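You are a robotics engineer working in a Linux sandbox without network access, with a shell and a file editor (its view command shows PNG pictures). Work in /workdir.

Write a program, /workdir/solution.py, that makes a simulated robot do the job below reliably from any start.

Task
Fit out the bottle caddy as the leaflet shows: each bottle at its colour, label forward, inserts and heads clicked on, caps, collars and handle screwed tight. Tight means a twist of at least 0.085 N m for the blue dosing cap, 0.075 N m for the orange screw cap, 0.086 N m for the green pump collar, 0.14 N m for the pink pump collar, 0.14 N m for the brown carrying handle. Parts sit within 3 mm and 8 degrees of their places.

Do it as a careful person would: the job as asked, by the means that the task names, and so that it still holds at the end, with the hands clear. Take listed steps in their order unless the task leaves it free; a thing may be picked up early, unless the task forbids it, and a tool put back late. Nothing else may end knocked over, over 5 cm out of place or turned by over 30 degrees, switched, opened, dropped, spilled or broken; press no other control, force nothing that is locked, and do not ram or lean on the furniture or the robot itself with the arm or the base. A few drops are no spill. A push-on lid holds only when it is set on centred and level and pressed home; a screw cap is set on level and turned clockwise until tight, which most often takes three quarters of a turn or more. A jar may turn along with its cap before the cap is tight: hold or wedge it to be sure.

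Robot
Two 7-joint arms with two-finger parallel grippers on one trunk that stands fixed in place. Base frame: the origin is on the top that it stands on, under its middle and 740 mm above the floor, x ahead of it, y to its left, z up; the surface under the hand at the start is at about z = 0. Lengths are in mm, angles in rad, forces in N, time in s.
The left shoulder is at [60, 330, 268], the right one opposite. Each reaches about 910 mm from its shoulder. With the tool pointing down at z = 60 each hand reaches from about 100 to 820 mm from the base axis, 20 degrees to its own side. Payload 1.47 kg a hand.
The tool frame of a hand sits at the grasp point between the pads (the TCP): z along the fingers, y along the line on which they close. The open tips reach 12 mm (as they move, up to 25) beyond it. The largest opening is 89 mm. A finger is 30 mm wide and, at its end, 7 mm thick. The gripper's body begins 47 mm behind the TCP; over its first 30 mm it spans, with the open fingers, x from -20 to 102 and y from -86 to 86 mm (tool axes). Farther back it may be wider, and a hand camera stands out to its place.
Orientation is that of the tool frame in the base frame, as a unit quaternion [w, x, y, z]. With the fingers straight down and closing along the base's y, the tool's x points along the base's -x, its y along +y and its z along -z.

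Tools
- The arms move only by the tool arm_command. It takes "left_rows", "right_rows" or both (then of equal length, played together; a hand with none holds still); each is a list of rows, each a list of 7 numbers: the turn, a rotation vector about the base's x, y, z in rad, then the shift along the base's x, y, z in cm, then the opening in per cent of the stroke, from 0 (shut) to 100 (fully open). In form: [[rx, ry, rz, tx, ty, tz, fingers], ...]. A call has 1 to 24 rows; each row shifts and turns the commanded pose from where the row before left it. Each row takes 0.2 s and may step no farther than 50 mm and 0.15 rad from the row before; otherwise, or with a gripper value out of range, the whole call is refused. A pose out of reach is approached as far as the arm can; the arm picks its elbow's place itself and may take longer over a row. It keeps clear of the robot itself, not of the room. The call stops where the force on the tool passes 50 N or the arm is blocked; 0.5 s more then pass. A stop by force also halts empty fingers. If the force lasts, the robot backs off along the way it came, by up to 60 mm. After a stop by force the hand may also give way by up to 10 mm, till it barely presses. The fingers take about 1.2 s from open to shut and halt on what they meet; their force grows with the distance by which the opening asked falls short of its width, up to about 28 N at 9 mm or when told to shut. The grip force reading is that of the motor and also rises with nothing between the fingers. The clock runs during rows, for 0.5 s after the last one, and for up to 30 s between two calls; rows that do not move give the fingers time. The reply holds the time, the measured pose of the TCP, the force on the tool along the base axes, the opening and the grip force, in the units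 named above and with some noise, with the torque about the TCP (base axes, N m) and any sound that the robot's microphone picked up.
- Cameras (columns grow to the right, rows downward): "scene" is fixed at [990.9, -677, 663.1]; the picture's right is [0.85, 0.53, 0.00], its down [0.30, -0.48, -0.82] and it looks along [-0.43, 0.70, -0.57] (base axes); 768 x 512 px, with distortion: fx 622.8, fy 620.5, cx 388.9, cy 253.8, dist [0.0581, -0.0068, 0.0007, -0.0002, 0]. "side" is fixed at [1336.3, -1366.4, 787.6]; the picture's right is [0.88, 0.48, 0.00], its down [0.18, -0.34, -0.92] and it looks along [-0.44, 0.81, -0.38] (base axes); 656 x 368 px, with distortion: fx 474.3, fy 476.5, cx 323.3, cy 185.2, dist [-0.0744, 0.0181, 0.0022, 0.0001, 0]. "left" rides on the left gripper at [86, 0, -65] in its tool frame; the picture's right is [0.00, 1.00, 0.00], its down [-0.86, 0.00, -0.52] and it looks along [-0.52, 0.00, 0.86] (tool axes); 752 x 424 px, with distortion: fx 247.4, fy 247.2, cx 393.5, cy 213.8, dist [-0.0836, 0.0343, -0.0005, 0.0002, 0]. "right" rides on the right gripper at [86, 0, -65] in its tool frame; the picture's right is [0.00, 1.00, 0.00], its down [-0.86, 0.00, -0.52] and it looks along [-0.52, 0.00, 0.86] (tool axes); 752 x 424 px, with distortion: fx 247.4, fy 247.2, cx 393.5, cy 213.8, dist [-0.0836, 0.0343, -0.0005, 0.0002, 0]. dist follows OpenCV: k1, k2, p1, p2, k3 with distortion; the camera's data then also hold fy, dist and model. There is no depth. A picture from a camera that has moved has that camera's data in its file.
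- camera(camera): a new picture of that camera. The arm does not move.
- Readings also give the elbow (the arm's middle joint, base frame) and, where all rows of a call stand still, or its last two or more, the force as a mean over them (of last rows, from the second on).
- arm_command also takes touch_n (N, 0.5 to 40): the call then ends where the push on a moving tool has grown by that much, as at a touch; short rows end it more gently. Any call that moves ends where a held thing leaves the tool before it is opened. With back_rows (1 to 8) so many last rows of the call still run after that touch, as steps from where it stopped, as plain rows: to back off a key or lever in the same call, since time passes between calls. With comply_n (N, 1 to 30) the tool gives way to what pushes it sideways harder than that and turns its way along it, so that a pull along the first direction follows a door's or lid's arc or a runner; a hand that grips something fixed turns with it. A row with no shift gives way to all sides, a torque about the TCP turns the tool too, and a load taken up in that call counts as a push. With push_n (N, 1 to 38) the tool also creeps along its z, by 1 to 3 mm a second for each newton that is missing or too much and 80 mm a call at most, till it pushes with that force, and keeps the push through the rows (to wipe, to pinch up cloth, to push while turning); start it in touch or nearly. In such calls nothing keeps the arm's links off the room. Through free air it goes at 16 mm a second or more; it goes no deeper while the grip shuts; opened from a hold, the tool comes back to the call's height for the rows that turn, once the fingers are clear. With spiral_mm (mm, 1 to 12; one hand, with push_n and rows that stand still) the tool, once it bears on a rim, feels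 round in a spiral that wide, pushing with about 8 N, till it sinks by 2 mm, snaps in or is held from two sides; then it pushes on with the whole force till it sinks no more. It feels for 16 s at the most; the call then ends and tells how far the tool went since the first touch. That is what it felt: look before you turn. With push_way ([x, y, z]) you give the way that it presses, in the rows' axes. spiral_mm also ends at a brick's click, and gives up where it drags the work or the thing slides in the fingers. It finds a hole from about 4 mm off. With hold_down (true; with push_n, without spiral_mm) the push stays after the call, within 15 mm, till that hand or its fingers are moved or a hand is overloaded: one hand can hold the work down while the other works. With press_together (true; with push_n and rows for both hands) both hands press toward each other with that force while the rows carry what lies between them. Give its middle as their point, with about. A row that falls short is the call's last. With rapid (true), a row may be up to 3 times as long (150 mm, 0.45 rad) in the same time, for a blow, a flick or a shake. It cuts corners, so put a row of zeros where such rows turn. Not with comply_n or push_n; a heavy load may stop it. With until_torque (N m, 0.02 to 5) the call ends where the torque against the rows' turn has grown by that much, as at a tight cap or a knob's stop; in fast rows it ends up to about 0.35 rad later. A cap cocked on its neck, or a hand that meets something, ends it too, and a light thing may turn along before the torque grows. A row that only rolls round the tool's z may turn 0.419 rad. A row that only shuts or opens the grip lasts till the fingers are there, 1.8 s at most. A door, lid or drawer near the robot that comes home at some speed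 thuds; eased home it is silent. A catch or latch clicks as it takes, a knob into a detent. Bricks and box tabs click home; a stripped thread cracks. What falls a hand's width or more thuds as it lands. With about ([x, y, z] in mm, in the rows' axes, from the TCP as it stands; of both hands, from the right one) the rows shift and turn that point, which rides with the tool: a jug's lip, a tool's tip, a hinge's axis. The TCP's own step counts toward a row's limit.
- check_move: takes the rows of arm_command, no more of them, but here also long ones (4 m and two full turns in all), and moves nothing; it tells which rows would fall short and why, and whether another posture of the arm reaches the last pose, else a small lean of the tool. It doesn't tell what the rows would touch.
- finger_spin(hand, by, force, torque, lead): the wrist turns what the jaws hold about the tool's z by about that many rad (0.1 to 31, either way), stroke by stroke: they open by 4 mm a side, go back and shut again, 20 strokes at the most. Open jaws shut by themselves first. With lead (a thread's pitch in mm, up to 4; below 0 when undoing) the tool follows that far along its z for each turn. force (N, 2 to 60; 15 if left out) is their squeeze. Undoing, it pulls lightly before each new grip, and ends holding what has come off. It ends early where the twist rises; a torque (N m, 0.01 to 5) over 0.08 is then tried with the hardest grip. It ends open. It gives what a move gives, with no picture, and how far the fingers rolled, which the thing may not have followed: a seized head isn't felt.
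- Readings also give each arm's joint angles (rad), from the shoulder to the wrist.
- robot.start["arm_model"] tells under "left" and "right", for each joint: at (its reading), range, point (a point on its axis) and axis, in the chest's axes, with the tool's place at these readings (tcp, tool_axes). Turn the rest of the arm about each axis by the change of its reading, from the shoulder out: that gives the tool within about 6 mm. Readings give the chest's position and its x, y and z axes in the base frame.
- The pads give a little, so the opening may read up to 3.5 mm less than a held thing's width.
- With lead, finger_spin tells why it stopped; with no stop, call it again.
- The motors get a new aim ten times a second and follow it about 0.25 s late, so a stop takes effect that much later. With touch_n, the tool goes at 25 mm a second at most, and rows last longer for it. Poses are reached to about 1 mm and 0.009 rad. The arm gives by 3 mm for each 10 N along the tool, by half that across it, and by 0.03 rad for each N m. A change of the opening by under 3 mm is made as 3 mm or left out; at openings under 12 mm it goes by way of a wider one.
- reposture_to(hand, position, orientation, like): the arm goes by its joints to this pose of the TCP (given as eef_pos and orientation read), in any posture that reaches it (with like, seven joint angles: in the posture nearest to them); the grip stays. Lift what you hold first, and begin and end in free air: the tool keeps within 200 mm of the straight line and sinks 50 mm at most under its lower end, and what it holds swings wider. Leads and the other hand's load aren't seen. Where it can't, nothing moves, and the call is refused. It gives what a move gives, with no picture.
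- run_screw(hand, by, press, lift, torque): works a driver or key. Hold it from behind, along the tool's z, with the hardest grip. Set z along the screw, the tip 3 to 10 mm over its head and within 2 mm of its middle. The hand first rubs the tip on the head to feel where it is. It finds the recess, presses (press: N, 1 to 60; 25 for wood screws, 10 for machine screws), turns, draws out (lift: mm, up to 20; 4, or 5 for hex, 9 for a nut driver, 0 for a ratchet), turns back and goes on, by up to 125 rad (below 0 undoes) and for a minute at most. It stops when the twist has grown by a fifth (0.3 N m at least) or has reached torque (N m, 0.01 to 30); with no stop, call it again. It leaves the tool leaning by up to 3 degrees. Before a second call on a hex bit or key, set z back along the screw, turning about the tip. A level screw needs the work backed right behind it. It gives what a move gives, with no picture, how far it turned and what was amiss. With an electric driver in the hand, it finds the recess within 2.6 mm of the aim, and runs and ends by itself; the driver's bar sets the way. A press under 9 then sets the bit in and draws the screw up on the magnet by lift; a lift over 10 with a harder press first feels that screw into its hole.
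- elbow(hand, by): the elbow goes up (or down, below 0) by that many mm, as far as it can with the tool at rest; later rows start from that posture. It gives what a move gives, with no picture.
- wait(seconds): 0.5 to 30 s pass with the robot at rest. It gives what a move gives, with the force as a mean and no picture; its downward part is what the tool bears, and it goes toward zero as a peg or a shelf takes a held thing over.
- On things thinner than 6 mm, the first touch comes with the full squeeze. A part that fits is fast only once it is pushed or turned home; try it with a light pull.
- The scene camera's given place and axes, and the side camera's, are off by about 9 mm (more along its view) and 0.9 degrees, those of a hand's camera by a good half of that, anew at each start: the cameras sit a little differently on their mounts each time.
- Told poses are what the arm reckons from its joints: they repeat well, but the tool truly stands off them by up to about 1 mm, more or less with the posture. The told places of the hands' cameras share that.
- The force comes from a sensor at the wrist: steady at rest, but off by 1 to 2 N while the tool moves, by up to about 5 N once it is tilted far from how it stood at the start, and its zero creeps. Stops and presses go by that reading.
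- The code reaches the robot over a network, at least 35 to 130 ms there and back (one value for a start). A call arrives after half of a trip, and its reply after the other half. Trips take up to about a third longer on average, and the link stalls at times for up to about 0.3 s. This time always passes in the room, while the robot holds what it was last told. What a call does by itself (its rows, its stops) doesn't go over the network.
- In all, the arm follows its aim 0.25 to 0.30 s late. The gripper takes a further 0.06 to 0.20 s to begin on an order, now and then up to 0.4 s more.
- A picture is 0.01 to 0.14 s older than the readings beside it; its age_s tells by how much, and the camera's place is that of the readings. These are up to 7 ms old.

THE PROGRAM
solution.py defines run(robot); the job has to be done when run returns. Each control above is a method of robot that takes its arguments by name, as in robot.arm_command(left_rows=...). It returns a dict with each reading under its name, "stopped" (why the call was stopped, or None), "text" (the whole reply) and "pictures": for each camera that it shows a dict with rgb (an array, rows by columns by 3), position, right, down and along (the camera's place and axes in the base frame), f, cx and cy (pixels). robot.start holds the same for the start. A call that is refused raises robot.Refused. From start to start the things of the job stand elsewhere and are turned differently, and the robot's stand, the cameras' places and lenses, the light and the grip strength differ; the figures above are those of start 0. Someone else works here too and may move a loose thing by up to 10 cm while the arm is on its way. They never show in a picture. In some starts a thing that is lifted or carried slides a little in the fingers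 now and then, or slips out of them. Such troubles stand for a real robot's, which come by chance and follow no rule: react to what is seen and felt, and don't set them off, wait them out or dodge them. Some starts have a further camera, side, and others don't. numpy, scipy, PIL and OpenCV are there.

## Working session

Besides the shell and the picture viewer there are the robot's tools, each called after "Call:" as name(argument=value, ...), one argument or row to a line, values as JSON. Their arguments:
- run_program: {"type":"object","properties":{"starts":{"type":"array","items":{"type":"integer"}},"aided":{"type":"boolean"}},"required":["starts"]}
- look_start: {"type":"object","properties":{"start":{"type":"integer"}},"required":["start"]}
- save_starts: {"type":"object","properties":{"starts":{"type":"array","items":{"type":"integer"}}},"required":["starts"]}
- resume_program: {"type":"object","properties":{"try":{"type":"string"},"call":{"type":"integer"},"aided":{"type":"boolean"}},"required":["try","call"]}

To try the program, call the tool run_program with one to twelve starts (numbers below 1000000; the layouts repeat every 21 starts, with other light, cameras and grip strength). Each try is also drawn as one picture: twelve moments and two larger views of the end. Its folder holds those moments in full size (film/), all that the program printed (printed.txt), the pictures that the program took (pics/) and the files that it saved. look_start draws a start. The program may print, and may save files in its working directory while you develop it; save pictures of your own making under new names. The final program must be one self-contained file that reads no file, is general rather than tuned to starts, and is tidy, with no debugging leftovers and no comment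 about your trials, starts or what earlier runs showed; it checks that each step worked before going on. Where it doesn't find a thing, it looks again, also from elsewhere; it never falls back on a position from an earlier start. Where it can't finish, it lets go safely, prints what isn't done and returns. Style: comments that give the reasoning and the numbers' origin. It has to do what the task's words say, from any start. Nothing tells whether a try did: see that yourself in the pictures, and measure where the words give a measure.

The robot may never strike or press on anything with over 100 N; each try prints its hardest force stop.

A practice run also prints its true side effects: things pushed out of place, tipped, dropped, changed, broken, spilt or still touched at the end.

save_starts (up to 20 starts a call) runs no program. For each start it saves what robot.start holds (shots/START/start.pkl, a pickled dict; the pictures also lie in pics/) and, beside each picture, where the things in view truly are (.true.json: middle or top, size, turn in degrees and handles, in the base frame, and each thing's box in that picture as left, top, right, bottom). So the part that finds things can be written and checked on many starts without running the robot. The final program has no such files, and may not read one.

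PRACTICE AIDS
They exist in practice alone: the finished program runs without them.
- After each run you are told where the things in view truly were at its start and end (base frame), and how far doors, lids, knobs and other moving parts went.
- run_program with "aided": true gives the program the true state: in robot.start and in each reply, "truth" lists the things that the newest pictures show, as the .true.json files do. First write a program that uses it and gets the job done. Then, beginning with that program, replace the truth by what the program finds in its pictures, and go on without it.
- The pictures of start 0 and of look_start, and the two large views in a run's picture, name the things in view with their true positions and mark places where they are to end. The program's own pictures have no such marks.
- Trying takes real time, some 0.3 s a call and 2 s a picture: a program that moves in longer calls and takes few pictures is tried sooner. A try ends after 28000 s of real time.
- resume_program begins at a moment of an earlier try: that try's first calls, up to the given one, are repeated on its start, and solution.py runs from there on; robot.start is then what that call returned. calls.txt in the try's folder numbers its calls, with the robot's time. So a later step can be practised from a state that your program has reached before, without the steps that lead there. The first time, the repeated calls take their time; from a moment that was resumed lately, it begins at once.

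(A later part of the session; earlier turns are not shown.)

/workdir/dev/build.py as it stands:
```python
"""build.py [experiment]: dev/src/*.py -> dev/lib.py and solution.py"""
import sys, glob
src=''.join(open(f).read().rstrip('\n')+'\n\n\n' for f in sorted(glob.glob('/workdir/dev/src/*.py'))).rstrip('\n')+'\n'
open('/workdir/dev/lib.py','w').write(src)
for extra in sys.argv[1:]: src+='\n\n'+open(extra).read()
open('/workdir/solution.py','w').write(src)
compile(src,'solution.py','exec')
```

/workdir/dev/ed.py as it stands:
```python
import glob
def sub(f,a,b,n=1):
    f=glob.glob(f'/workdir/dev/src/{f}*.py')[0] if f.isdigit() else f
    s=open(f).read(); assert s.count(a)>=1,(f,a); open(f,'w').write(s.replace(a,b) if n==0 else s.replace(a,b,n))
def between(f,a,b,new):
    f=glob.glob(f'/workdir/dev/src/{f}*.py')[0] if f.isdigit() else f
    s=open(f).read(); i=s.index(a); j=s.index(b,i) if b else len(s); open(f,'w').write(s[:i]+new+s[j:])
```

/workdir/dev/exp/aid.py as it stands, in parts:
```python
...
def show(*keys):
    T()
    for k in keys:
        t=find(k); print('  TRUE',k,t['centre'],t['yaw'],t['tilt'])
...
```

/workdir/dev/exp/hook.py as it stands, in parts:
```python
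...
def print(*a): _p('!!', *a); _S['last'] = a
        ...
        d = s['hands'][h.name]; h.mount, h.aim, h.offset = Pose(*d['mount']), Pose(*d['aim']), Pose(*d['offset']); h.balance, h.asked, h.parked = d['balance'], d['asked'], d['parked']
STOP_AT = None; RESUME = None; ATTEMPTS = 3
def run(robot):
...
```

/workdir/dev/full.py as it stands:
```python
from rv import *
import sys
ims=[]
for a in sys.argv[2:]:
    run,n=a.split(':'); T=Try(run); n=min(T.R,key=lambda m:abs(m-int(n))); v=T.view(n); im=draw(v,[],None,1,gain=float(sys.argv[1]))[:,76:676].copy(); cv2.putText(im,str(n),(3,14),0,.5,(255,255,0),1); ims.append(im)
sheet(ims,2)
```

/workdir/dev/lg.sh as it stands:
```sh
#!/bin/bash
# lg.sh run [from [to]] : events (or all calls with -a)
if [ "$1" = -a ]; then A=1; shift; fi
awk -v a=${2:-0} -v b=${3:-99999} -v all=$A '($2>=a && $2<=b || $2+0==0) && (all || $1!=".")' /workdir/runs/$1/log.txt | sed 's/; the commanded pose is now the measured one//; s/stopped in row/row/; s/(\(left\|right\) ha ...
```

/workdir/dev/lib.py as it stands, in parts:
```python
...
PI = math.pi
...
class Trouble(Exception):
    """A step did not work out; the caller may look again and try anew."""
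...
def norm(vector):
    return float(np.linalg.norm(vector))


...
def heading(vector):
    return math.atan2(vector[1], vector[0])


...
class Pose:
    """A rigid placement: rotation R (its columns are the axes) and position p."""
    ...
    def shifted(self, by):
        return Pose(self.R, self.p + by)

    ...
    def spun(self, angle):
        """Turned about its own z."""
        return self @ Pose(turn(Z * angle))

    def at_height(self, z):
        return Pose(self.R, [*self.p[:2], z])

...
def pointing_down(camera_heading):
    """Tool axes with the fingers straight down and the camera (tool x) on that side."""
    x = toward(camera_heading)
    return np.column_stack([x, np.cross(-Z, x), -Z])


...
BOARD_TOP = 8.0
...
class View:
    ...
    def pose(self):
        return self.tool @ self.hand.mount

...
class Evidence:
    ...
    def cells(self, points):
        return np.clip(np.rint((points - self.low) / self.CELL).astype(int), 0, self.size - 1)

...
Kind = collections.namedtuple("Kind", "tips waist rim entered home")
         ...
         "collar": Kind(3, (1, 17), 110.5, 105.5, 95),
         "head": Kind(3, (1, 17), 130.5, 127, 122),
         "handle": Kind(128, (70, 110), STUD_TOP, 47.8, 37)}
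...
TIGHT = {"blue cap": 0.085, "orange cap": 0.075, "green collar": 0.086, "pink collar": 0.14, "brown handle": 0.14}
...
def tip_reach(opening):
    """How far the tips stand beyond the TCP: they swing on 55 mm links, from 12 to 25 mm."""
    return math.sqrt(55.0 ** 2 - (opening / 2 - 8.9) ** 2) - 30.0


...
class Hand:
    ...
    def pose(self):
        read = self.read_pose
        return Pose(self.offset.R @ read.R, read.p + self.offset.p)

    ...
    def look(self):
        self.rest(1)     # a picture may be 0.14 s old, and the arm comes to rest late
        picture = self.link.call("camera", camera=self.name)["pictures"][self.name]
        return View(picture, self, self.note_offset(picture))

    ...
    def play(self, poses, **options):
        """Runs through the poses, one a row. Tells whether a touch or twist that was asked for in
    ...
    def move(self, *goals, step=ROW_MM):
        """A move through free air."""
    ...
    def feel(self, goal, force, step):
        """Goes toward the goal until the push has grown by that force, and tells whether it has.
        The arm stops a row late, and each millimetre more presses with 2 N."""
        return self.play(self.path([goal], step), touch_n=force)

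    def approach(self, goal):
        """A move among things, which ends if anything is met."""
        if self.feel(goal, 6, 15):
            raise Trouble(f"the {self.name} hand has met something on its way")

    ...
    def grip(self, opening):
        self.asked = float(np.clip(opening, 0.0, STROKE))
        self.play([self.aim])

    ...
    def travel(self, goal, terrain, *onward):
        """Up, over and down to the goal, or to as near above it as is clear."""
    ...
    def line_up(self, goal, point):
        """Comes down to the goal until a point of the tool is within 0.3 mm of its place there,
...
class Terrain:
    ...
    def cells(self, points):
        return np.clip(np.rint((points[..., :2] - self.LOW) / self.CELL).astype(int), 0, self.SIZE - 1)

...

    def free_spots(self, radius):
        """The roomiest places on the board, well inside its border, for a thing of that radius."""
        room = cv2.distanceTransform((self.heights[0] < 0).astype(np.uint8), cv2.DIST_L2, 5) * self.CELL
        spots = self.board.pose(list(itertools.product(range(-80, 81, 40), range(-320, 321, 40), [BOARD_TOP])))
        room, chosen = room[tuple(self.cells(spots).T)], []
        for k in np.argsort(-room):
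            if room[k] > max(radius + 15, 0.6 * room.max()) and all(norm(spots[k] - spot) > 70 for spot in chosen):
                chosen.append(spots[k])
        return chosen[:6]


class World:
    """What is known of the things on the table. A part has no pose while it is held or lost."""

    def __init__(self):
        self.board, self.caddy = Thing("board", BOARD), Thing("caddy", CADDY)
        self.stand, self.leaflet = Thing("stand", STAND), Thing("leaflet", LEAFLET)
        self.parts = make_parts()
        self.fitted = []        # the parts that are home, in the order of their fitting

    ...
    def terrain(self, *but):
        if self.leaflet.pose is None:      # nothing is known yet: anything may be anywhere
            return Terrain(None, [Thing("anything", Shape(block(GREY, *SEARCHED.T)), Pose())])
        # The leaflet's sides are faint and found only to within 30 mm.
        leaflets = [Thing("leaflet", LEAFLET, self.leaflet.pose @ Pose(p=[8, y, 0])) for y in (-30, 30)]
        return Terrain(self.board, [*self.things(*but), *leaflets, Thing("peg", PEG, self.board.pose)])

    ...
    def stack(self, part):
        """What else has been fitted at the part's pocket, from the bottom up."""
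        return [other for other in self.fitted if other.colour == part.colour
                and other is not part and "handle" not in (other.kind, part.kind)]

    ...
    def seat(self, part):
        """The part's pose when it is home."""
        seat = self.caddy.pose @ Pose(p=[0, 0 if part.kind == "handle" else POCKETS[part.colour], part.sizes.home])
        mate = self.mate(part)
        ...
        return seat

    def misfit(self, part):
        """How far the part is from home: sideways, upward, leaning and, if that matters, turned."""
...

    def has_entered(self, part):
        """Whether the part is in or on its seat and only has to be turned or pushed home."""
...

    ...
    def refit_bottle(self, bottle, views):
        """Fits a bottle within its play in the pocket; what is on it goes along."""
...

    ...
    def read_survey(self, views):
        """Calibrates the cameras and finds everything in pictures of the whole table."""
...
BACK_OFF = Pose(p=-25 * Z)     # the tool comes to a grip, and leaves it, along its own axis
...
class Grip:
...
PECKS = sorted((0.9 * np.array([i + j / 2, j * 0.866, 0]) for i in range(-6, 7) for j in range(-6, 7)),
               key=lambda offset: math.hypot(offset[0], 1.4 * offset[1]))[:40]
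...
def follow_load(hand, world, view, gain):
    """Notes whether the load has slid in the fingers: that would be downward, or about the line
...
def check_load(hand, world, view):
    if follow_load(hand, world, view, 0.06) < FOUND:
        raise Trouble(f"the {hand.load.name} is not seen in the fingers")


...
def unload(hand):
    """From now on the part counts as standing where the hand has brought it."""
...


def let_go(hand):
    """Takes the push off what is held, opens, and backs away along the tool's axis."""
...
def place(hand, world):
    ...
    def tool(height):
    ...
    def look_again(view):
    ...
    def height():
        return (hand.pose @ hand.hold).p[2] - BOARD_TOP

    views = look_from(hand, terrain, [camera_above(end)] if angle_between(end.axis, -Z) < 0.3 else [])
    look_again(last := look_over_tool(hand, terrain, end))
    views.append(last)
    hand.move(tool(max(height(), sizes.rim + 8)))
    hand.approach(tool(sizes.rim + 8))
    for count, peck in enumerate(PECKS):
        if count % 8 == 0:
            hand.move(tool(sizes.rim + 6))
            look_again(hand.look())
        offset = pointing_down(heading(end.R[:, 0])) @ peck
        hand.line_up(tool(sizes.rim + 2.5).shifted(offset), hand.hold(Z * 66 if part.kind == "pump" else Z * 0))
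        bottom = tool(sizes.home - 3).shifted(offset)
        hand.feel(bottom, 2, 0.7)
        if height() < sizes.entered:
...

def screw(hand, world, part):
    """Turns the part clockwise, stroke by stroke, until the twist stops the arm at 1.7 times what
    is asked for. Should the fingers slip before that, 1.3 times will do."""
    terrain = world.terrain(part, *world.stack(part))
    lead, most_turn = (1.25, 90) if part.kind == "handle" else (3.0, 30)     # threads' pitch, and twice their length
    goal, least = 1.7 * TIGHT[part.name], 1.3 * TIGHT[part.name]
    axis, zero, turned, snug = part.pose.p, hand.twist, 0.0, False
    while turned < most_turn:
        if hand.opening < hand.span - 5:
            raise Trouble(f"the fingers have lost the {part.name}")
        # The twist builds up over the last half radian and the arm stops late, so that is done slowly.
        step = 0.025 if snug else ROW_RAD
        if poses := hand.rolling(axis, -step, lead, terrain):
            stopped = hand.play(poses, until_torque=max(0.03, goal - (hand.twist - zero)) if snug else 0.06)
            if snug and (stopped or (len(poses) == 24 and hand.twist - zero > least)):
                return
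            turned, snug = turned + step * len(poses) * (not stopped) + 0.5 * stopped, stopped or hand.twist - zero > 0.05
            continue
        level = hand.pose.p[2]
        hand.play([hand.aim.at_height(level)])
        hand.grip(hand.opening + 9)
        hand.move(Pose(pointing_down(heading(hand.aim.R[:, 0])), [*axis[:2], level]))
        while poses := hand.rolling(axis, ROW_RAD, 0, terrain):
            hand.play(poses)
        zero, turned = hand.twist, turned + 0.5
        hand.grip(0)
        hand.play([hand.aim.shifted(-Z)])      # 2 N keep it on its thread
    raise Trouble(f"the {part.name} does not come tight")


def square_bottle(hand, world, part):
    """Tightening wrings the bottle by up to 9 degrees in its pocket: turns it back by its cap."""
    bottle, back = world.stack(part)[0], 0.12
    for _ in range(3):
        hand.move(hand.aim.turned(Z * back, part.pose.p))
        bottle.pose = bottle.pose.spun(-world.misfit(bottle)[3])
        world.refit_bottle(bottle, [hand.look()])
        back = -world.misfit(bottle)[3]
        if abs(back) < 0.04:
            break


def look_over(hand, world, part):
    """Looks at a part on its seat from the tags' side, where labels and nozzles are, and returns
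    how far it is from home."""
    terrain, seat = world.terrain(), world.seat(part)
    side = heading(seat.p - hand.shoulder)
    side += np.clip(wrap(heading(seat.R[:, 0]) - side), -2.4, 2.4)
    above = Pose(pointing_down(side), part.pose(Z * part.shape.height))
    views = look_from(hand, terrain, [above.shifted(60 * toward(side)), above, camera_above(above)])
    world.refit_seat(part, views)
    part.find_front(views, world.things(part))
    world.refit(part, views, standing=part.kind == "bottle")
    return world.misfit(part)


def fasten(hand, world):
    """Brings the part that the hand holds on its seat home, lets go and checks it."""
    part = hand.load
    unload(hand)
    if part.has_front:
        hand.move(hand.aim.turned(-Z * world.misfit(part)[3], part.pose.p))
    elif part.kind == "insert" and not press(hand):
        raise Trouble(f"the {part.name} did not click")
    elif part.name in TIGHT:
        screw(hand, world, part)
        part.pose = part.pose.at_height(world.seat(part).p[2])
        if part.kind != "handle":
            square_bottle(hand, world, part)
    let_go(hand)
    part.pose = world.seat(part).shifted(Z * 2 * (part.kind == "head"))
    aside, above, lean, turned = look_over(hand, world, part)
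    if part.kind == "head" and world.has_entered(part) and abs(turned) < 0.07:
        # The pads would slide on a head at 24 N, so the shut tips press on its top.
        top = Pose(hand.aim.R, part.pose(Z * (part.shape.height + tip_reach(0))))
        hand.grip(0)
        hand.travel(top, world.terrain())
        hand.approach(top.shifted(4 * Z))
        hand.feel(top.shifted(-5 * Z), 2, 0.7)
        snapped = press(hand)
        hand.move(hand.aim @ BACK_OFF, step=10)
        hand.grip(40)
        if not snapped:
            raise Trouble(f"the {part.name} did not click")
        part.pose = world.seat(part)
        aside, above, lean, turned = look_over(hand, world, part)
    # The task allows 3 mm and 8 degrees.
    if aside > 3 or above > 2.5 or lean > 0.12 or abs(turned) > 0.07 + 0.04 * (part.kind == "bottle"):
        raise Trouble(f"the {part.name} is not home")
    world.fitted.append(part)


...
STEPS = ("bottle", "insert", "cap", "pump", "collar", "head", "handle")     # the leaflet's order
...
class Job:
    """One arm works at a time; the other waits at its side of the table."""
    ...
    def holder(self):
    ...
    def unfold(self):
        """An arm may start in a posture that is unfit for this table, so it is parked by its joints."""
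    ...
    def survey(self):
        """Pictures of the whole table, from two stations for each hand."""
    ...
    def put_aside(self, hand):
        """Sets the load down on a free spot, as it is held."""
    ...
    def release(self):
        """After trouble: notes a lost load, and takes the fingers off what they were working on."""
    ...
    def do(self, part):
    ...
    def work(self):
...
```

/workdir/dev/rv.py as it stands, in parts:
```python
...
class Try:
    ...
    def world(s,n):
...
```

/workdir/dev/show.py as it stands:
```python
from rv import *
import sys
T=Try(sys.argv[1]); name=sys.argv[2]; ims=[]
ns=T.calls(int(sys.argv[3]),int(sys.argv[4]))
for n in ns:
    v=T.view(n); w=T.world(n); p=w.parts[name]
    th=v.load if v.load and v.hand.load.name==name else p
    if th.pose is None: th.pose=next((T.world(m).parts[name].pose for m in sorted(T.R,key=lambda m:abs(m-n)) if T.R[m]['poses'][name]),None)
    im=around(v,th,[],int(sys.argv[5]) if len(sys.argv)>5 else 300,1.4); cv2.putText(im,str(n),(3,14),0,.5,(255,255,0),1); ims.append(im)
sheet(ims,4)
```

View /tmp/a.png

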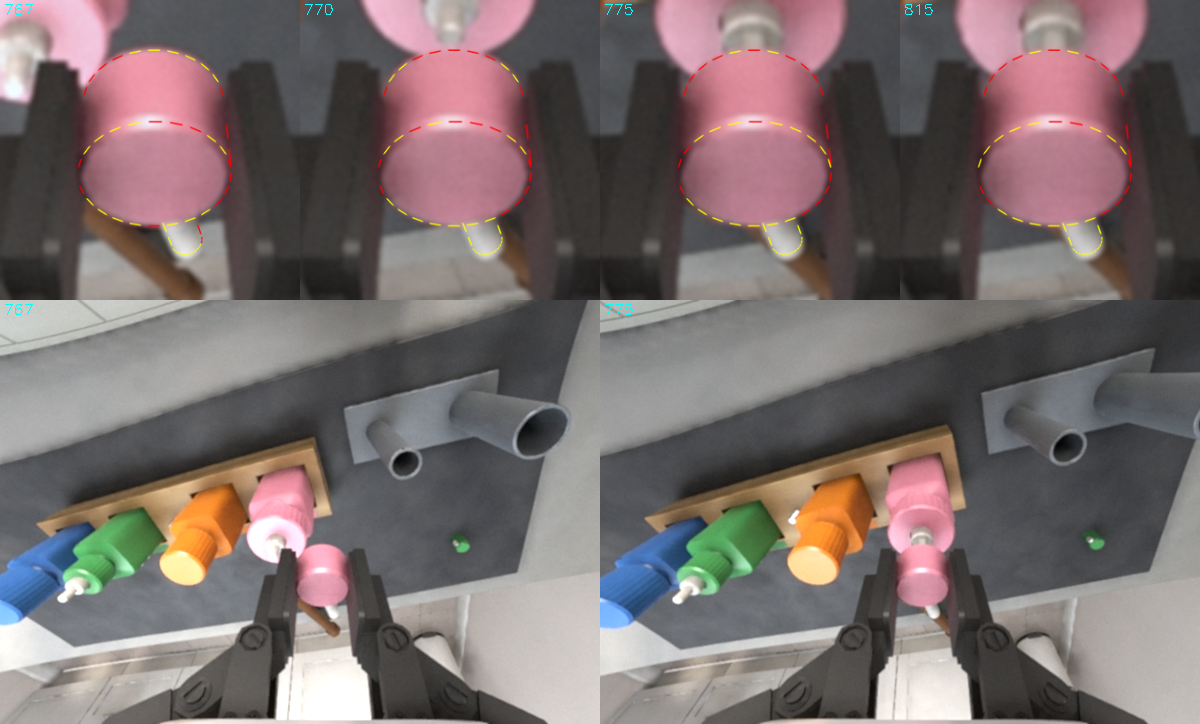

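```bash
cd /workdir/runs; ls | head -40 | tr '\n' ' '; grep -l -i "head" 01*/solution.py | tr '\n' ' '; for r in 016 017 018; do echo; echo == $r; cat ${r}_*/printed.txt | cut -c1-130 | grep -v "^$" | wc -l; done
```

```text
003_start0 004_start0 005_start11 006_start11 007_start1 008_start12 008_start14 008_start15 008_start29 009_start11 010_start11 011_start11 012_start11 013_start11 014_start11 015_start11 016_start11 017_start11 018_start11 019_start0 019_start1 019_start10 019_start2 019_start3 019_start4 019_start5 019_start6 019_start7 019_start8 019_start9 020_start11 020_start12 020_start13 020_start14 020_start15 020_start16 020_start17 020_start18 020_start19 020_start20 010_start11/solution.py 011_start11/solution.py 012_start11/solution.py 013_start11/solution.py 014_start11/solution.py 015_start11/solution.py 016_start11/solution.py 017_start11/solution.py 018_start11/solution.py 019_start0/solution.py 019_start1/solution.py 019_start10/solution.py 019_start2/solution.py 019_start3/solution.py 019_start4/solution.py 019_start5/solution.py 019_start6/solution.py 019_start7/solution.py 019_start8/solution.py 019_start9/solution.py 
== 016
32

== 017
15

== 018
41
```

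```bash
cd /workdir/runs; cut -c1-150 016_*/printed.txt | tail -22; echo; cut -c1-150 017_*/printed.txt;  echo; cut -c1-130 018_*/printed.txt | head -41
```

```text
  TRUE green spray head [427.0, -121.0, 146.0] 90.0 0
push t534 p [ 424.07 -119.74  163.53] F [-2.6  2.5 20.1] M [0.02 0.05 0.01] w16.1 None 
[]
  TRUE green spray head [426.0, -121.0, 144.0] 90.0 1
push t536 p [ 423.67 -119.34  162.33] F [-1.7  2.8 24.3] M [-0.01  0.    0.01] w16.1 None 
[]
  TRUE green spray head [426.0, -121.0, 143.0] 90.0 1
push t538 p [ 423.57 -119.34  148.63] F [-0.1  1.6 24.1] M [-0.08  0.04 -0.01] w16.1 None 
['heard: snap']
  TRUE green spray head [426.0, -121.0, 139.0] 90.0 1
  TRUE green spray head [425.0, -121.0, 139.0] 90.0 1
  TRUE thin [424.0, -121.0, 83.0] 68.0 0
  TRUE caddy [424.0, -70.0, 33.0] 89.0 0
gripped t545 p [571.55  15.13 155.3 ] F [-0.1  0.4  0.9] M [-0.04 -0.01  0.01] w34.8 None 
  TRUE handle [572.0, 19.0, 199.0] 91.0 6
  TRUE handle [425.0, -66.0, 141.0] 91.0 6
touch t550 p [424.6  -70.11 205.11] F [0.2 0.5 1.1] M [-0.07  0.    0.01] w34.3 stopped in row 5 (left hand): the force on the tool changed by as much
  TRUE handle [425.0, -66.0, 135.0] 91.0 6
spiral t568 p [424.39 -70.06 203.62] F [0.7 0.1 5.6] M [-0.12 -0.16  0.  ] w33.6 None 
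['the left tool went since the first touch: [-0.6, 0.2, -1.9]']
  TRUE handle [424.0, -71.0, 134.0] 91.0 2
  TRUE caddy [424.0, -70.0, 33.0] 89.0 0

Traceback (most recent call last):
  File "solution.py", line 377, in run
    setup(robot); T()
    ~~~~~^^^^^^^
  File "solution.py", line 330, in setup
    rb=robot; link=Link(robot); L,R=Hand(link,'left'),Hand(link,'right')
                                                      ~~~~^^^^^^^^^^^^^^
  File "solution.py", line 209, in __init__
    self.note_offset(link.robot.start["pictures"][name])
                     ~~~~~~~~~~~~~~~~~~~~~~~~~~~~^^^^^^
KeyError: 'right'

[ 0.19 -0.11  0.7 ] [ 0.19 -0.01  0.7 ]
[-0.22  0.35  0.3 ] [-0.22  0.35  0.5 ]
[-0.24 -0.54  0.7 ] [-0.34 -0.54  0.6 ]
[-0.52 -0.69  0.2 ] [-0.52 -0.69  0.4 ]
peck err [-0.27 -0.12  0.56] [0.21 0.31 0.25]
  TRUE handle [422.0, -70.0, 141.0] 92.0 2
  TRUE caddy [424.0, -70.0, 33.0] 89.0 0
0 [422.63 -68.34 201.  ] 0.1 False | 
touch t603 p [423.43 -68.44 200.  ] F [ 1.5 -0.5  1. ] M [-0.05  0.18 -0.01] w33.6 stopped in row 4 (left hand): the force on the 
  TRUE handle [421.0, -70.0, 130.0] 92.0 1
  TRUE caddy [424.0, -70.0, 34.0] 89.0 1
spin t672 p [419.2  -69.43 195.77] F [0.1 0.3 0.6] M [-0.06  0.02  0.  ] w49.2 None 
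['fingers rolled: 19.897', 'strokes: 7'] [ 0.04  0.39  0.93  1.8  -0.35  1.13 -3.06]
  TRUE handle [419.0, -70.0, 126.0] 35.0 0
  TRUE caddy [419.0, -70.0, 33.0] 88.0 0
['the left upper arm leant on something, up to 19 N']
['the left upper arm leant on something, up to 72 N', 'hardest press of base, trunk or arm so far: 72 N', 'stops so far: 1', 'stop
['the left upper arm leant on something, up to 84 N', 'hardest press of base, trunk or arm so far: 81 N', 'stops so far: 2', 'stop
['the left upper arm leant on something, up to 87 N', 'hardest press of base, trunk or arm so far: 85 N', 'stops so far: 3', 'stop
['the left upper arm leant on something, up to 92 N', 'hardest press of base, trunk or arm so far: 90 N', 'stops so far: 4', 'stop
['the left upper arm leant on something, up to 125 N', 'hardest press of base, trunk or arm so far: 123 N', 'stops so far: 5', 'st
['the left upper arm leant on something, up to 79 N', 'hardest press of base, trunk or arm so far: 123 N', 'stops so far: 6', 'sto
['the left upper arm leant on something, up to 60 N', 'hardest press of base, trunk or arm so far: 123 N', 'stops so far: 7', 'sto
['the left upper arm leant on something, up to 60 N', 'hardest press of base, trunk or arm so far: 123 N', 'stops so far: 8', 'sto
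['the left upper arm leant on something, up to 60 N', 'hardest press of base, trunk or arm so far: 123 N', 'stops so far: 9', 'sto
['the left upper arm leant on something, up to 60 N', 'hardest press of base, trunk or arm so far: 123 N', 'stops so far: 10', 'st
['the left upper arm leant on something, up to 60 N', 'hardest press of base, trunk or arm so far: 123 N', 'stops so far: 11', 'st
['the left upper arm leant on something, up to 60 N', 'hardest press of base, trunk or arm so far: 123 N', 'stops so far: 12', 'st
['the left upper arm leant on something, up to 60 N', 'hardest press of base, trunk or arm so far: 123 N', 'stops so far: 13', 'st
['the left upper arm leant on something, up to 60 N', 'hardest press of base, trunk or arm so far: 123 N', 'stops so far: 14', 'st
['the left upper arm leant on something, up to 60 N', 'hardest press of base, trunk or arm so far: 123 N', 'stops so far: 15', 'st
['the left upper arm leant on something, up to 54 N', 'hardest press of base, trunk or arm so far: 123 N', 'stops so far: 16', 'st
['the left upper arm leant on something, up to 52 N', 'hardest press of base, trunk or arm so far: 123 N', 'stops so far: 17', 'st
['the left upper arm leant on something, up to 56 N', 'hardest press of base, trunk or arm so far: 123 N', 'stops so far: 18', 'st
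['the left upper arm leant on something, up to 55 N', 'hardest press of base, trunk or arm so far: 123 N', 'stops so far: 19', 'st
[0.02, 0.0, 0.03, 0.02, 0.02, 0.02, -0.02, -0.01, -0.03, -0.03, 0.0, 0.01, 0.0, 0.01, 0.01, 0.01, 0.0, 0.01, 0.0, -0.02, 0.0, 0.03
  TRUE handle [419.0, -69.0, 126.0] 11.0 1
  TRUE caddy [420.0, -69.0, 33.0] 88.0 1
[-0.03, -0.03, -0.03, -0.03, -0.02, -0.03, -0.03, -0.03, -0.03, -0.02, -0.03, -0.02, -0.03, -0.02, -0.03, -0.02, 0.01, 0.01, -0.02
  TRUE handle [419.0, -69.0, 126.0] 79.0 1
  TRUE caddy [420.0, -69.0, 33.0] 88.0 1
```

```bash
cd /workdir/dev
python - <<'E'
from ed import *
between('50','    for count, peck in enumerate(PECKS):','def screw(','''    # A head sinks only 1.8 mm before it has to be pressed, too little to tell by its height alone.
    # So it is first set down beside the stem's middle, to feel where that ends.
    shallow, highest = part.kind == "head", -np.inf
    for count, peck in enumerate([3 * Y] * shallow + PECKS):
        if count % 8 == 0:
            hand.move(tool(sizes.rim + 6))
            look_again(hand.look())
        offset = pointing_down(heading(end.R[:, 0])) @ peck
        hand.line_up(tool(sizes.rim + 2.5).shifted(offset), hand.hold(Z * 66 if part.kind == "pump" else Z * 0))
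        bottom = tool(sizes.home - 3).shifted(offset)
        hand.feel(bottom, 2, 0.7)
        highest = max(highest, height())
        if height() < (highest - 1.1 if shallow else sizes.entered):
            if height() > sizes.home + 2 and part.kind in ("bottle", "pump"):
                hand.feel(bottom, 3, 0.7)       # it may only have rubbed on the way
            return
        hand.move(hand.aim.shifted(3 * Z))
    raise Trouble(f"the {part.name} does not enter its seat")


def press(hand, forces=(20, 30, 38, 38)):
    """Pushes down until the part snaps home; push fits take up to 35 N. The arm's give would add
    half as much force sideways and tip the caddy, so the tool yields that way."""
    def push(force):
        hand.play([hand.aim] * 8, push_n=force, comply_n=2)
        return "snap" in hand.link.readings["text"]

    snapped = any(push(force) for force in forces)
    snapped |= push(1)
    hand.aim = hand.pose
    return snapped


def press_on_top(hand, world, part):
    """Presses a part home with the shut tips."""
    top = Pose(hand.aim.R, part.pose(Z * (part.shape.height + tip_reach(0))))
    hand.grip(0)
    hand.travel(top, world.terrain())
    hand.approach(top.shifted(4 * Z))
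    hand.feel(top.shifted(-5 * Z), 2, 0.7)
    snapped = press(hand)
    hand.move(hand.aim @ BACK_OFF, step=10)
    hand.grip(40)
    return snapped


''')
between('50','def fasten(','    # The task allows 3 mm','''def fasten(hand, world):
    """Brings the part that the hand holds on its seat home, lets go and checks it."""
    part, snapped = hand.load, False
    unload(hand)
    if part.has_front:
        hand.move(hand.aim.turned(-Z * world.misfit(part)[3], part.pose.p))
    if part.kind in ("insert", "head"):
        # The pads would slide on a head at 24 N; 15 N make it stay on its stem for now.
        snapped = press(hand, [15]) if part.kind == "head" else press(hand)
    elif part.name in TIGHT:
        screw(hand, world, part)
        part.pose = part.pose.at_height(world.seat(part).p[2])
        if part.kind != "handle":
            square_bottle(hand, world, part)
    let_go(hand)
    part.pose = world.seat(part).shifted(Z * 4 * (part.kind == "head" and not snapped))
    aside, above, lean, turned = look_over(hand, world, part)
    if part.kind == "head" and not snapped and world.has_entered(part) and abs(turned) < 0.07:
        snapped = press_on_top(hand, world, part)
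        part.pose = world.seat(part)
        aside, above, lean, turned = look_over(hand, world, part)
    if part.kind in ("insert", "head") and not snapped:
        raise Trouble(f"the {part.name} did not click")
''')
sub('26','"head": Kind(3, (1, 17), 130.5, 127, 122)','"head": Kind(3, (1, 17), 130.5, 130, 122)')
sub('50','follow_load(hand, world, view, 0.06)','follow_load(hand, world, view, 0.15)')
between('40','    def free_spots(','class World','''    def free_spots(self, radius):
        """The roomiest places on each half of the board, well inside its border, for a thing of that radius."""
        distances, chosen = cv2.distanceTransform((self.heights[0] < 0).astype(np.uint8), cv2.DIST_L2, 5) * self.CELL, []
        for side in (1, -1):
            spots = self.board.pose(list(itertools.product(range(-80, 81, 20), side * np.arange(20, 341, 20), [BOARD_TOP])))
            room, count = distances[tuple(self.cells(spots).T)], len(chosen) + 3
            for k in np.argsort(-room):
                if (len(chosen) < count and room[k] > max(radius + 15, 0.6 * room.max())
                        and all(norm(spots[k] - spot) > 60 for spot in chosen)):
                    chosen.append(spots[k])
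        return chosen


''')
E
python build.py exp/hook.py; grep "^##" ../runs/028_start6/log.txt; sed -n '1p;196,197p' ../runs/028_start6/calls.txt
```

```text
## 534 0s pink pump cpu 1
## 593 787s pink collar cpu 5
## 663 900s green collar cpu 8
## 730 1006s pink head cpu 11
1 0.9 s arm_command
196 280.1 s arm_command
197 280.9 s arm_command
```

```bash
cd /workdir/dev; python - <<'E'
from ed import *
sub('50','''    if part.kind in ("insert", "head") and not snapped:
''','''    if part.kind in ("insert", "head") and not snapped and above > 0.5:      # it may have clicked in an earlier attempt
''')
E
python build.py exp/hook.py; sed -n '729,731p' ../runs/028_start6/calls.txt
```

```text
729 1006.3 s arm_command
730 1006.4 s camera
731 1011.5 s arm_command
```

Call:
resume_program(
  try="028_start6",
  call=730,
  aided=true,
)

```text
start 6: the program ran to its end; ended at 1515 s after 307 calls; force stops 0; side effects: none; picture: runs/029_start6/film.png
truly, at the start (base frame, mm): wooden bottle caddy middle [425.0, -70.0, 33.0], turned 90.0 degrees; blue bottle middle [385.0, -314.0, 58.0], turned -47.0 degrees; green bottle middle [500.0, -285.0, 58.0], turned 90.0 degrees; orange bottle middle [472.0, -416.0, 58.0], turned -111.0 degrees; pink bottle middle [342.0, -233.0, 58.0], turned 175.0 degrees; thin spray pump middle [400.0, 145.0, 71.0], turned 90.0 degrees; thick foam pump middle [604.0, 230.0, 20.0], turned 3.0 degrees; pale blue pour spout middle [507.0, -232.0, 19.0], turned 91.0 degrees; blue dosing cap middle [567.0, -457.0, 24.0], turned -69.0 degrees; pale orange dropper plug middle [524.0, -62.0, 17.0], turned 51.0 degrees; orange screw cap middle [590.0, -212.0, 22.0], turned 90.0 degrees; green pump collar middle [602.0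, 65.0, 17.0], turned -14.0 degrees; green spray head middle [559.0, 227.0, 17.0], turned -40.0 degrees; pink pump collar middle [476.0, 165.0, 17.0], turned 118.0 degrees; pink foam head middle [483.0, 225.0, 17.0], turned -5.0 degrees; brown carrying handle middle [636.0, 14.0, 18.0], turned 67.0 degrees
truly, at the end (base frame, mm): wooden bottle caddy middle [425.0, -70.0, 33.0], turned 89.0 degrees; blue bottle middle [424.0, -190.0, 66.0], turned 90.0 degrees; green bottle middle [425.0, -120.0, 66.0], turned 90.0 degrees; orange bottle middle [426.0, -20.0, 66.0], turned 91.0 degrees; pink bottle middle [427.0, 50.0, 66.0], turned 90.0 degrees; thin spray pump middle [425.0, -120.0, 84.0], turned 46.0 degrees; thick foam pump middle [427.0, 50.0, 83.0], turned -8.0 degrees; blue dosing cap middle [424.0, -190.0, 119.0], turned -32.0 degrees; orange screw cap middle [426.0, -20.0, 117.0], turned 126.0 degrees; green pump collar middle [425.0, -120.0, 112.0], turned 13.0 degrees; green spray head middle [426.0, -120.0, 139.0], turned 89.0 degrees; pink pump collar middle [427.0, 50.0, 112.0], turned 41.0 degrees; pink foam head middle [433.0, 50.0, 139.0], turned 90.0 degrees; brown carrying handle middle [425.0, -70.0, 122.0], turned -146.0 degrees; teal t-shirt middle [289.0, -643.0, 32.0], its own corners (two of the hem, then the upper outer ends) [[285.0, -564.0, 1.0], [293.0, -636.0, 1.0], [191.0, -692.0, 1.0], [366.0, -588.0, 1.0]], the middle of its top edge [266.0, -727.0, 5.0], 20% lying open; grey pump stand middle [400.0, 187.0, 56.0], turned 90.0 degrees
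('028_start6', 730)
('The caddy is fitted out.',) cpu 21 152MB
```

```bash
cd /workdir/dev; ./lg.sh 029_start6 | grep -v "refit_caddy True\|refit_bottle" | cut -c1-150
```

```text
## 730 0s pink head cpu 1
> 730 0s examine pink head
< 744 1025s search pink head board 0.55 [483.2 231.1 7.2] t5.5 y-96.2 err[0.2 0.7 -0.7] t5/0 y-6/-5
< 744 1025s best_plan pink head left lean 5>0 width 26 open 40 cpu 4
> 744 1025s pick pink head
< 755 1040s refit pink head 0.47 nv2 [484.0 231.4 7.2] t0.0 y-95.7 err[0.4 0.4 -1.1] t0/0 y-6/-5
< 760 1045s refit pink head 0.49 nv3 [483.9 231.5 7.3] t0.0 y-95.7 err[0.3 0.5 -1.0] t0/0 y-6/-5
< 763 1047s follow_load left 0.42>0.49 d[-0.5 0.0 0.6] r[-0.1 -3.4 0.4] err[1.1 0.6 -1.0] t0/0 y-6/-5
> 763 1047s place left
< 771 1060s follow_load left 0.73>0.73 d[0.0 0.1 0.1] r[-0.1 0.0 -0.2] err[0.7 0.7 -1.3] t0/0 y90/90
< 776 1063s follow_load left 0.72>0.73 d[0.1 -0.0 -0.0] r[0.1 0.2 -0.4] err[1.1 0.2 -1.2] t0/0 y90/90
> 787 1081s press left
< 803 1101s refit pink head 0.48 nv3 [427.2 50.4 129.7] t2.1 y-0.1 err[0.9 0.2 -0.4] t2/1 y90/90
< 803 1101s look_over left pink head 0.2 -0.3 lean 2.1 turn -0.0 err[0.9 0.2 -0.4] t2/1 y90/90
## 803 1101s green head cpu 6
> 803 1101s examine green head
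< 817 1121s search green head board 0.63 [560.7 228.6 6.9] t1.0 y-128.6 err[0.8 0.5 -1.3] t1/0 y-39/-40
< 817 1121s best_plan green head left lean 1>0 width 16 open 30 cpu 11
> 817 1121s pick green head
< 826 1136s refit green head 0.64 nv2 [560.8 228.4 7.4] t0.0 y-130.2 err[0.8 0.3 -0.9] t0/0 y-40/-40
< 831 1140s refit green head 0.58 nv3 [560.8 228.6 7.5] t0.0 y-129.7 err[0.9 0.4 -0.8] t0/0 y-40/-40
< 834 1142s follow_load left 0.11>0.14 d[0.1 -0.0 -0.9] r[0.0 1.9 -0.0] err[0.8 0.8 -0.7] t0/1 y-40/-41
> 834 1142s place left
< 842 1155s follow_load left 0.41>0.53 d[-0.1 0.0 -2.1] r[0.0 -0.1 -0.3] err[1.0 0.6 -0.6] t0/1 y90/89
< 847 1159s follow_load left 0.45>0.50 d[-0.1 0.0 -1.9] r[-0.0 -0.5 -0.2] err[1.0 1.0 -1.0] t0/1 y90/89
> 857 1175s press left
< 873 1195s refit green head 0.67 nv3 [427.2 -119.5 130.3] t3.3 y-2.0 err[1.2 0.3 0.0] t3/1 y88/89
< 873 1195s look_over left green head 0.7 0.2 lean 3.3 turn -1.9 err[1.2 0.3 0.0] t3/1 y88/89
## 873 1195s brown handle cpu 13
> 873 1195s examine brown handle
< 885 1213s search brown handle board 0.69 [710.4 34.5 7.7] t82.9 y-120.0 err[0.6 0.8 -0.9] t83/83 y-74/67
> 885 1213s free_up brown handle
> 885 1213s shift brown handle
< 885 1213s best_plan brown handle left lean 27>56 width 16 open 48 cpu 16
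> 885 1213s pick brown handle
< 894 1226s refit brown handle 0.61 nv2 [709.2 34.3 12.7] t85.8 y-109.9 err[-0.9 0.3 0.2] t86/83 y-74/67
< 899 1232s refit brown handle 0.64 nv3 [709.2 34.1 12.2] t85.7 y-110.6 err[-0.9 0.2 -0.0] t86/83 y-74/67
< 902 1234s follow_load left 0.70>0.70 d[0.9 -0.0 1.3] r[0.3 -1.7 0.2] err[-0.8 0.0 -0.1] t86/83 y-74/61
> 902 1234s set_down left
< 906 1241s follow_load left 0.88>0.88 d[0.0 -0.1 -0.1] r[-0.0 0.2 0.1] err[0.7 1.3 2.1] t0/3 y157/-112
> 912 1248s examine brown handle
< 925 1264s search brown handle board 0.64 [572.6 273.7 7.4] t0.1 y63.4 err[0.7 0.9 -0.6] t0/0 y153/-112
< 925 1264s best_plan brown handle left lean 0>0 width 34 open 48 cpu 18
> 925 1264s pick brown handle
< 934 1276s refit brown handle 0.68 nv2 [572.4 273.7 7.5] t0.2 y63.4 err[0.5 0.9 -0.5] t0/0 y153/-112
< 939 1281s refit brown handle 0.61 nv3 [572.8 273.7 7.5] t0.2 y63.4 err[0.7 0.9 -0.5] t0/0 y153/-112
< 942 1283s follow_load left 0.40>0.51 d[-0.6 0.0 0.5] r[0.1 0.7 0.0] err[0.5 1.0 -0.7] t0/0 y153/-112
> 942 1283s place left
< 949 1291s follow_load left 0.65>0.67 d[-0.1 -0.1 -0.0] r[0.0 -0.0 -0.0] err[0.8 0.3 0.1] t0/0 y120/-145
< 954 1296s follow_load left 0.58>0.59 d[-0.1 0.2 -0.1] r[-0.2 0.0 0.0] err[1.3 0.6 -1.0] t0/0 y120/-145
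> 959 1306s screw left brown handle
< 1036 1510s refit brown handle 0.66 nv3 [426.6 -69.1 45.5] t0.2 y-0.1 err[1.4 0.8 -0.5] t0/0 y90/-146
< 1036 1510s look_over left brown handle 0.3 0.5 lean 0.2 turn 0.0 err[1.4 0.8 -0.5] t0/0 y90/-146
!! 1037 1515s The caddy is fitted out.
```

View /workdir/runs/029_start6/film.png

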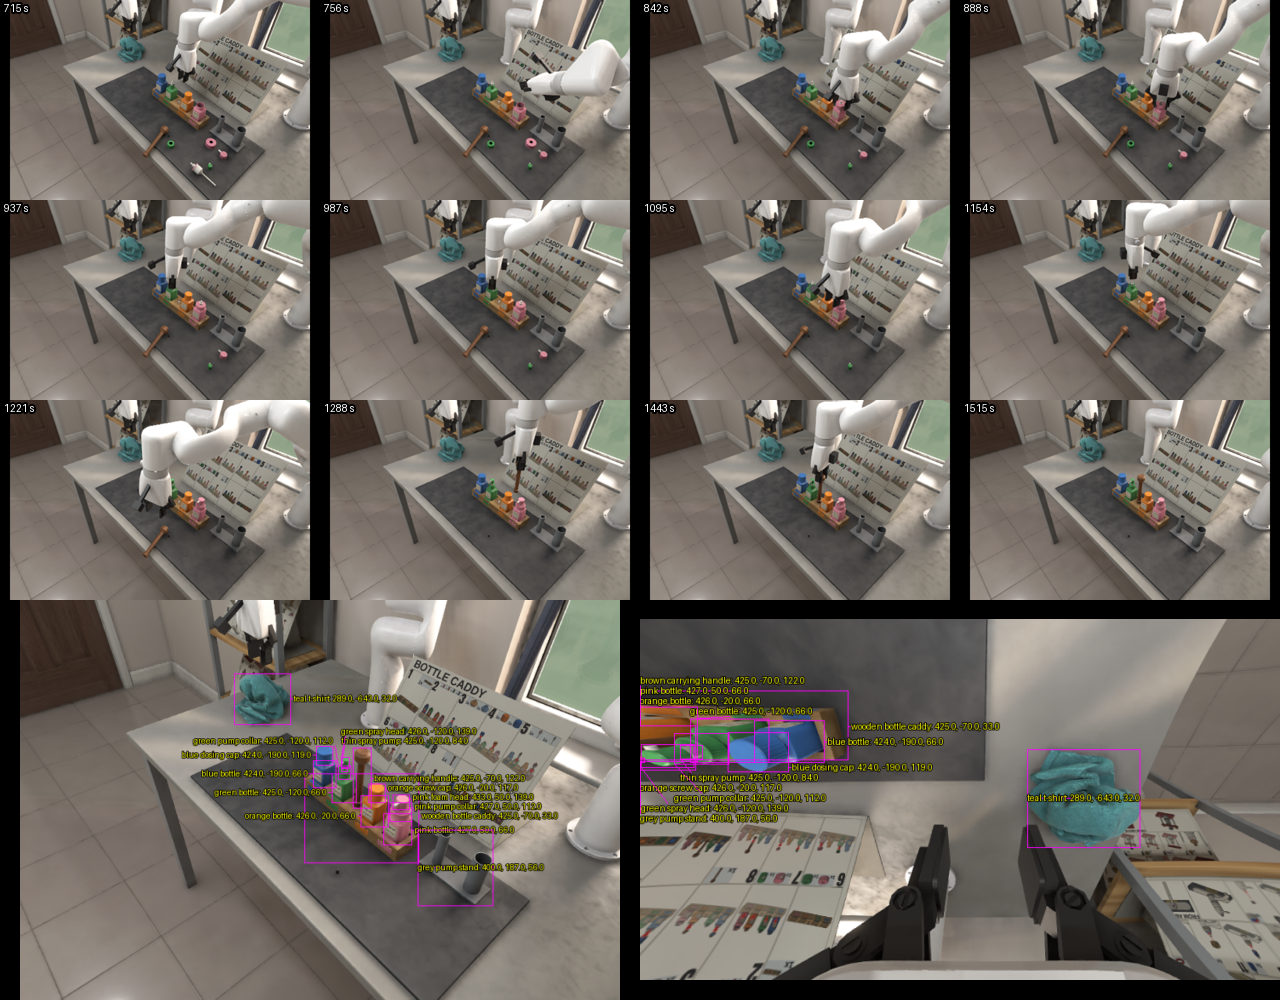

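```bash
cd /workdir/dev; f(){ sed "s/until_torque/ut/; s/the torque grew.*/TQ/; s/ j1 [0-9.]*//" | cut -c1-120; }; ./lg.sh -a 029_start6 777 790 | grep "^\." | grep "touch\|push" | f;  ./lg.sh -a 029_start6 850 860 | grep "push" | f; ./lg.sh -a 029_start6 955 1026 | grep "touch\|until" | f;  ./lg.sh -a 028_start6 623 652 | grep "touch\|until\|refit_bottle" | f; ./lg.sh -a 028_start6 693 719 | grep "touch\|until\|refit_bottle" | f
```

```text
. 781 1072s l arm 20 {'touch_n': 2} [427.4 53.7 167.7] F [0.5 -0.1 0.9] Tz0.010 o26.0 j7 -2.76 row 8 : TOUCH; the comman
. 786 1081s l arm 21 {'touch_n': 2} [426.7 50.2 166.0] F [0.2 -0.2 -0.2] Tz0.020 o26.0 j7 -2.75 row 11 : TOUCH; the comm
. 788 1084s l arm 8 {'push_n': 15, 'comply_n': 2} [427.3 49.6 159.6] F [-2.4 1.6 14.5] Tz0.010 o26.0 j7 -2.75 heard: sna
. 789 1086s l arm 8 {'push_n': 1, 'comply_n': 2} [425.0 51.1 159.5] F [0.6 -0.5 0.7] Tz0.000 o26.0 j7 -2.75 
. 858 1178s l arm 8 {'push_n': 15, 'comply_n': 2} [427.1 -120.7 157.4] F [-1.2 1.4 10.8] Tz0.010 o16.0 j7 -2.63 heard: s
. 859 1180s l arm 8 {'push_n': 1, 'comply_n': 2} [425.8 -119.5 157.3] F [0.4 -0.5 1.0] Tz0.010 o16.0 j7 -2.63 
. 959 1306s l arm 24 {'touch_n': 2} [426.0 -69.7 205.3] F [1.1 -1.7 0.4] Tz0.000 o33.6 j7 -0.01 row 12 : TOUCH; the comm
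. 960 1314s l arm 19 {'ut': 0.06} [425.3 -69.6 204.9] F [-0.5 -1.1 0.6] Tz0.000 o33.6 j7 -2.62 
. 968 1337s l arm 24 {'ut': 0.06} [425.0 -69.6 204.4] F [-0.9 -0.3 3.7] Tz0.050 o34.0 j7 -0.55 
. 969 1341s l arm 16 {'ut': 0.06} [425.3 -69.6 204.0] F [-0.6 -0.6 3.4] Tz0.030 o34.0 j7 -2.74 
. 977 1364s l arm 24 {'ut': 0.06} [425.5 -70.1 203.7] F [-0.6 -0.5 3.4] Tz0.030 o33.6 j7 -0.55 
. 978 1368s l arm 16 {'ut': 0.06} [425.3 -69.3 202.9] F [-1.0 -0.4 3.6] Tz0.040 o33.6 j7 -2.75 
. 986 1390s l arm 24 {'ut': 0.06} [425.8 -69.7 202.5] F [-0.8 -1.4 3.4] Tz0.040 o33.6 j7 -0.56 
. 987 1393s l arm 16 {'ut': 0.06} [425.6 -69.5 202.0] F [0.1 0.0 3.6] Tz0.040 o33.6 j7 -2.74 
. 995 1416s l arm 24 {'ut': 0.06} [426.1 -70.2 201.8] F [0.3 0.1 3.7] Tz0.050 o33.6 j7 -0.55 
. 996 1420s l arm 16 {'ut': 0.06} [425.7 -69.8 201.4] F [-0.2 0.1 3.9] Tz0.050 o33.6 j7 -2.74 
. 1004 1443s l arm 24 {'ut': 0.06} [426.1 -70.0 201.5] F [0.2 0.0 3.8] Tz0.040 o33.6 j7 -0.55 
. 1005 1447s l arm 16 {'ut': 0.06} [426.0 -69.7 201.1] F [0.3 0.0 3.8] Tz0.030 o33.6 j7 -2.75 
. 1013 1470s l arm 24 {'ut': 0.06} [426.1 -69.8 200.4] F [0.7 -0.4 3.7] Tz0.030 o33.6 j7 -0.56 
. 1014 1475s l arm 16 {'ut': 0.06} [425.7 -69.7 199.8] F [0.9 -0.1 3.8] Tz0.040 o33.6 j7 -2.74 
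. 1022 1492s l arm 24 {'ut': 0.06} [426.0 -69.5 199.8] F [1.0 -0.5 1.5] Tz-0.050 o34.0 j7 1.75 row 8 : TQ
. 1023 1500s l arm 24 {'ut': 0.29800000000000004} [426.1 -69.5 199.6] F [1.1 -0.3 1.0] Tz-0.120 o34.0 j7 1.31 row 20 : T
. 627 826s l arm 24 {'touch_n': 2} [425.7 50.7 136.7] F [-0.1 -0.1 0.3] Tz0.010 o40.8 j7 0.11 row 19 : TOUCH; the comman
. 628 834s l arm 20 {'ut': 0.06} [425.9 50.3 135.4] F [0.3 -0.1 0.0] Tz0.010 o40.8 j7 -2.68 
. 636 857s l arm 24 {'ut': 0.06} [425.8 50.5 133.7] F [0.8 -2.7 2.8] Tz0.030 o40.8 j7 -0.71 
. 637 860s l arm 14 {'ut': 0.06} [425.5 50.5 132.7] F [-0.2 -0.7 3.1] Tz0.020 o40.8 j7 -2.66 
. 645 881s l arm 24 {'ut': 0.06} [425.8 50.5 130.9] F [0.6 -1.4 3.2] Tz0.020 o40.4 j7 -0.70 
. 646 883s l arm 14 {'ut': 0.06} [425.4 50.4 130.0] F [0.5 -0.2 1.5] Tz0.000 o40.4 j7 -1.91 row 11 : TQ
. 647 885s l arm 24 {'ut': 0.24800000000000003} [425.6 50.2 130.1] F [0.6 -0.5 0.4] Tz0.080 o40.4 j7 -1.99 row 6 : TQ
< 650 886s refit_bottle pink bottle 0.64 [426.4 51.0 14.7] t0.0 y0.9 err[1.6 1.0 -1.2] t0/0 y91/91
. 695 937s l arm 24 {'touch_n': 2} [426.3 -119.6 138.5] F [0.1 -0.1 0.8] Tz0.020 o28.8 j7 0.18 row 22 : TOUCH; the comma
. 696 942s l arm 22 {'ut': 0.06} [427.0 -120.5 137.3] F [-0.2 0.1 -0.3] Tz0.020 o28.8 j7 -2.69 
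. 704 964s l arm 24 {'ut': 0.06} [426.7 -119.5 135.8] F [-1.9 1.4 3.8] Tz0.010 o28.8 j7 -0.48 
. 705 968s l arm 17 {'ut': 0.06} [427.0 -120.5 134.2] F [0.1 0.3 2.6] Tz0.030 o28.8 j7 -2.69 
. 713 987s l arm 24 {'ut': 0.06} [425.8 -119.4 133.0] F [-0.5 -0.3 1.0] Tz-0.010 o28.8 j7 0.15 row 21 : TQ
. 714 993s l arm 24 {'ut': 0.1562} [426.2 -119.0 132.7] F [0.1 -0.2 0.6] Tz0.040 o28.8 j7 -0.28 row 20 : TQ
< 717 994s refit_bottle green bottle 0.56 [426.3 -119.4 14.1] t0.0 y-0.7 err[0.5 0.6 -1.8] t0/0 y89/91
```

```bash
cd /workdir/dev; python - <<'E'
from ed import *
between('50','def square_bottle(','def look_over(','''def square_bottle(hand, world, part):
    """Tightening wrings the bottle by up to 9 degrees in its pocket: turns it back by its cap.
    That takes 0.01 N m; at 0.04 the bottle has met its pocket, and more would undo the cap."""
    bottle, back = world.stack(part)[0], 0.12
    for _ in range(3):
        met = hand.play([hand.aim.turned(Z * angle, part.pose.p) for angle in np.linspace(0, back, 9)[1:]], until_torque=0.04)
        bottle.pose = bottle.pose.spun(-world.misfit(bottle)[3])
        world.refit_bottle(bottle, [hand.look()])
        back = -world.misfit(bottle)[3]
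        if abs(back) < 0.04 or met:
            break


''')
sub('exp/hook.py','STOP_AT = None;','''def _work(self):
    world = self.world; self.unfold(); world.read_survey(self.survey()); bad = []
    for kind in STEPS:
        while todo := [p for p in world.parts.values() if p.kind == kind and p not in world.fitted and p not in bad and (kind == 'handle' or all(b.colour != p.colour for b in bad))]:
            part = min(todo, key=lambda part: PI if part.pose is None else round(part.pose.tilt, 0))
            try: self.do(part)
            except Trouble as t:
                print('GIVEUP', t); bad.append(part); self.release()
                if self.holder(): self.put_aside(self.holder())
Job.work = _work
STOP_AT = None;''')
E
python build.py exp/hook.py; cat > sum.sh <<'E'
#!/bin/bash
# sum.sh prefix : troubles of each try
for d in /workdir/runs/$1*; do echo "== $(basename $d)"; awk '$1=="!!"' $d/log.txt | sed 's/^!! //; s/ the [a-z]* [a-z]* is not where it was/ GONE&/; s/GONE the \([a-z]* [a-z]*\) is not where it was/gone(\1)/' | cut -c1-${W:-130} | head -${N:-14}; done
E
chmod +x sum.sh
```

```text
(no output)
```

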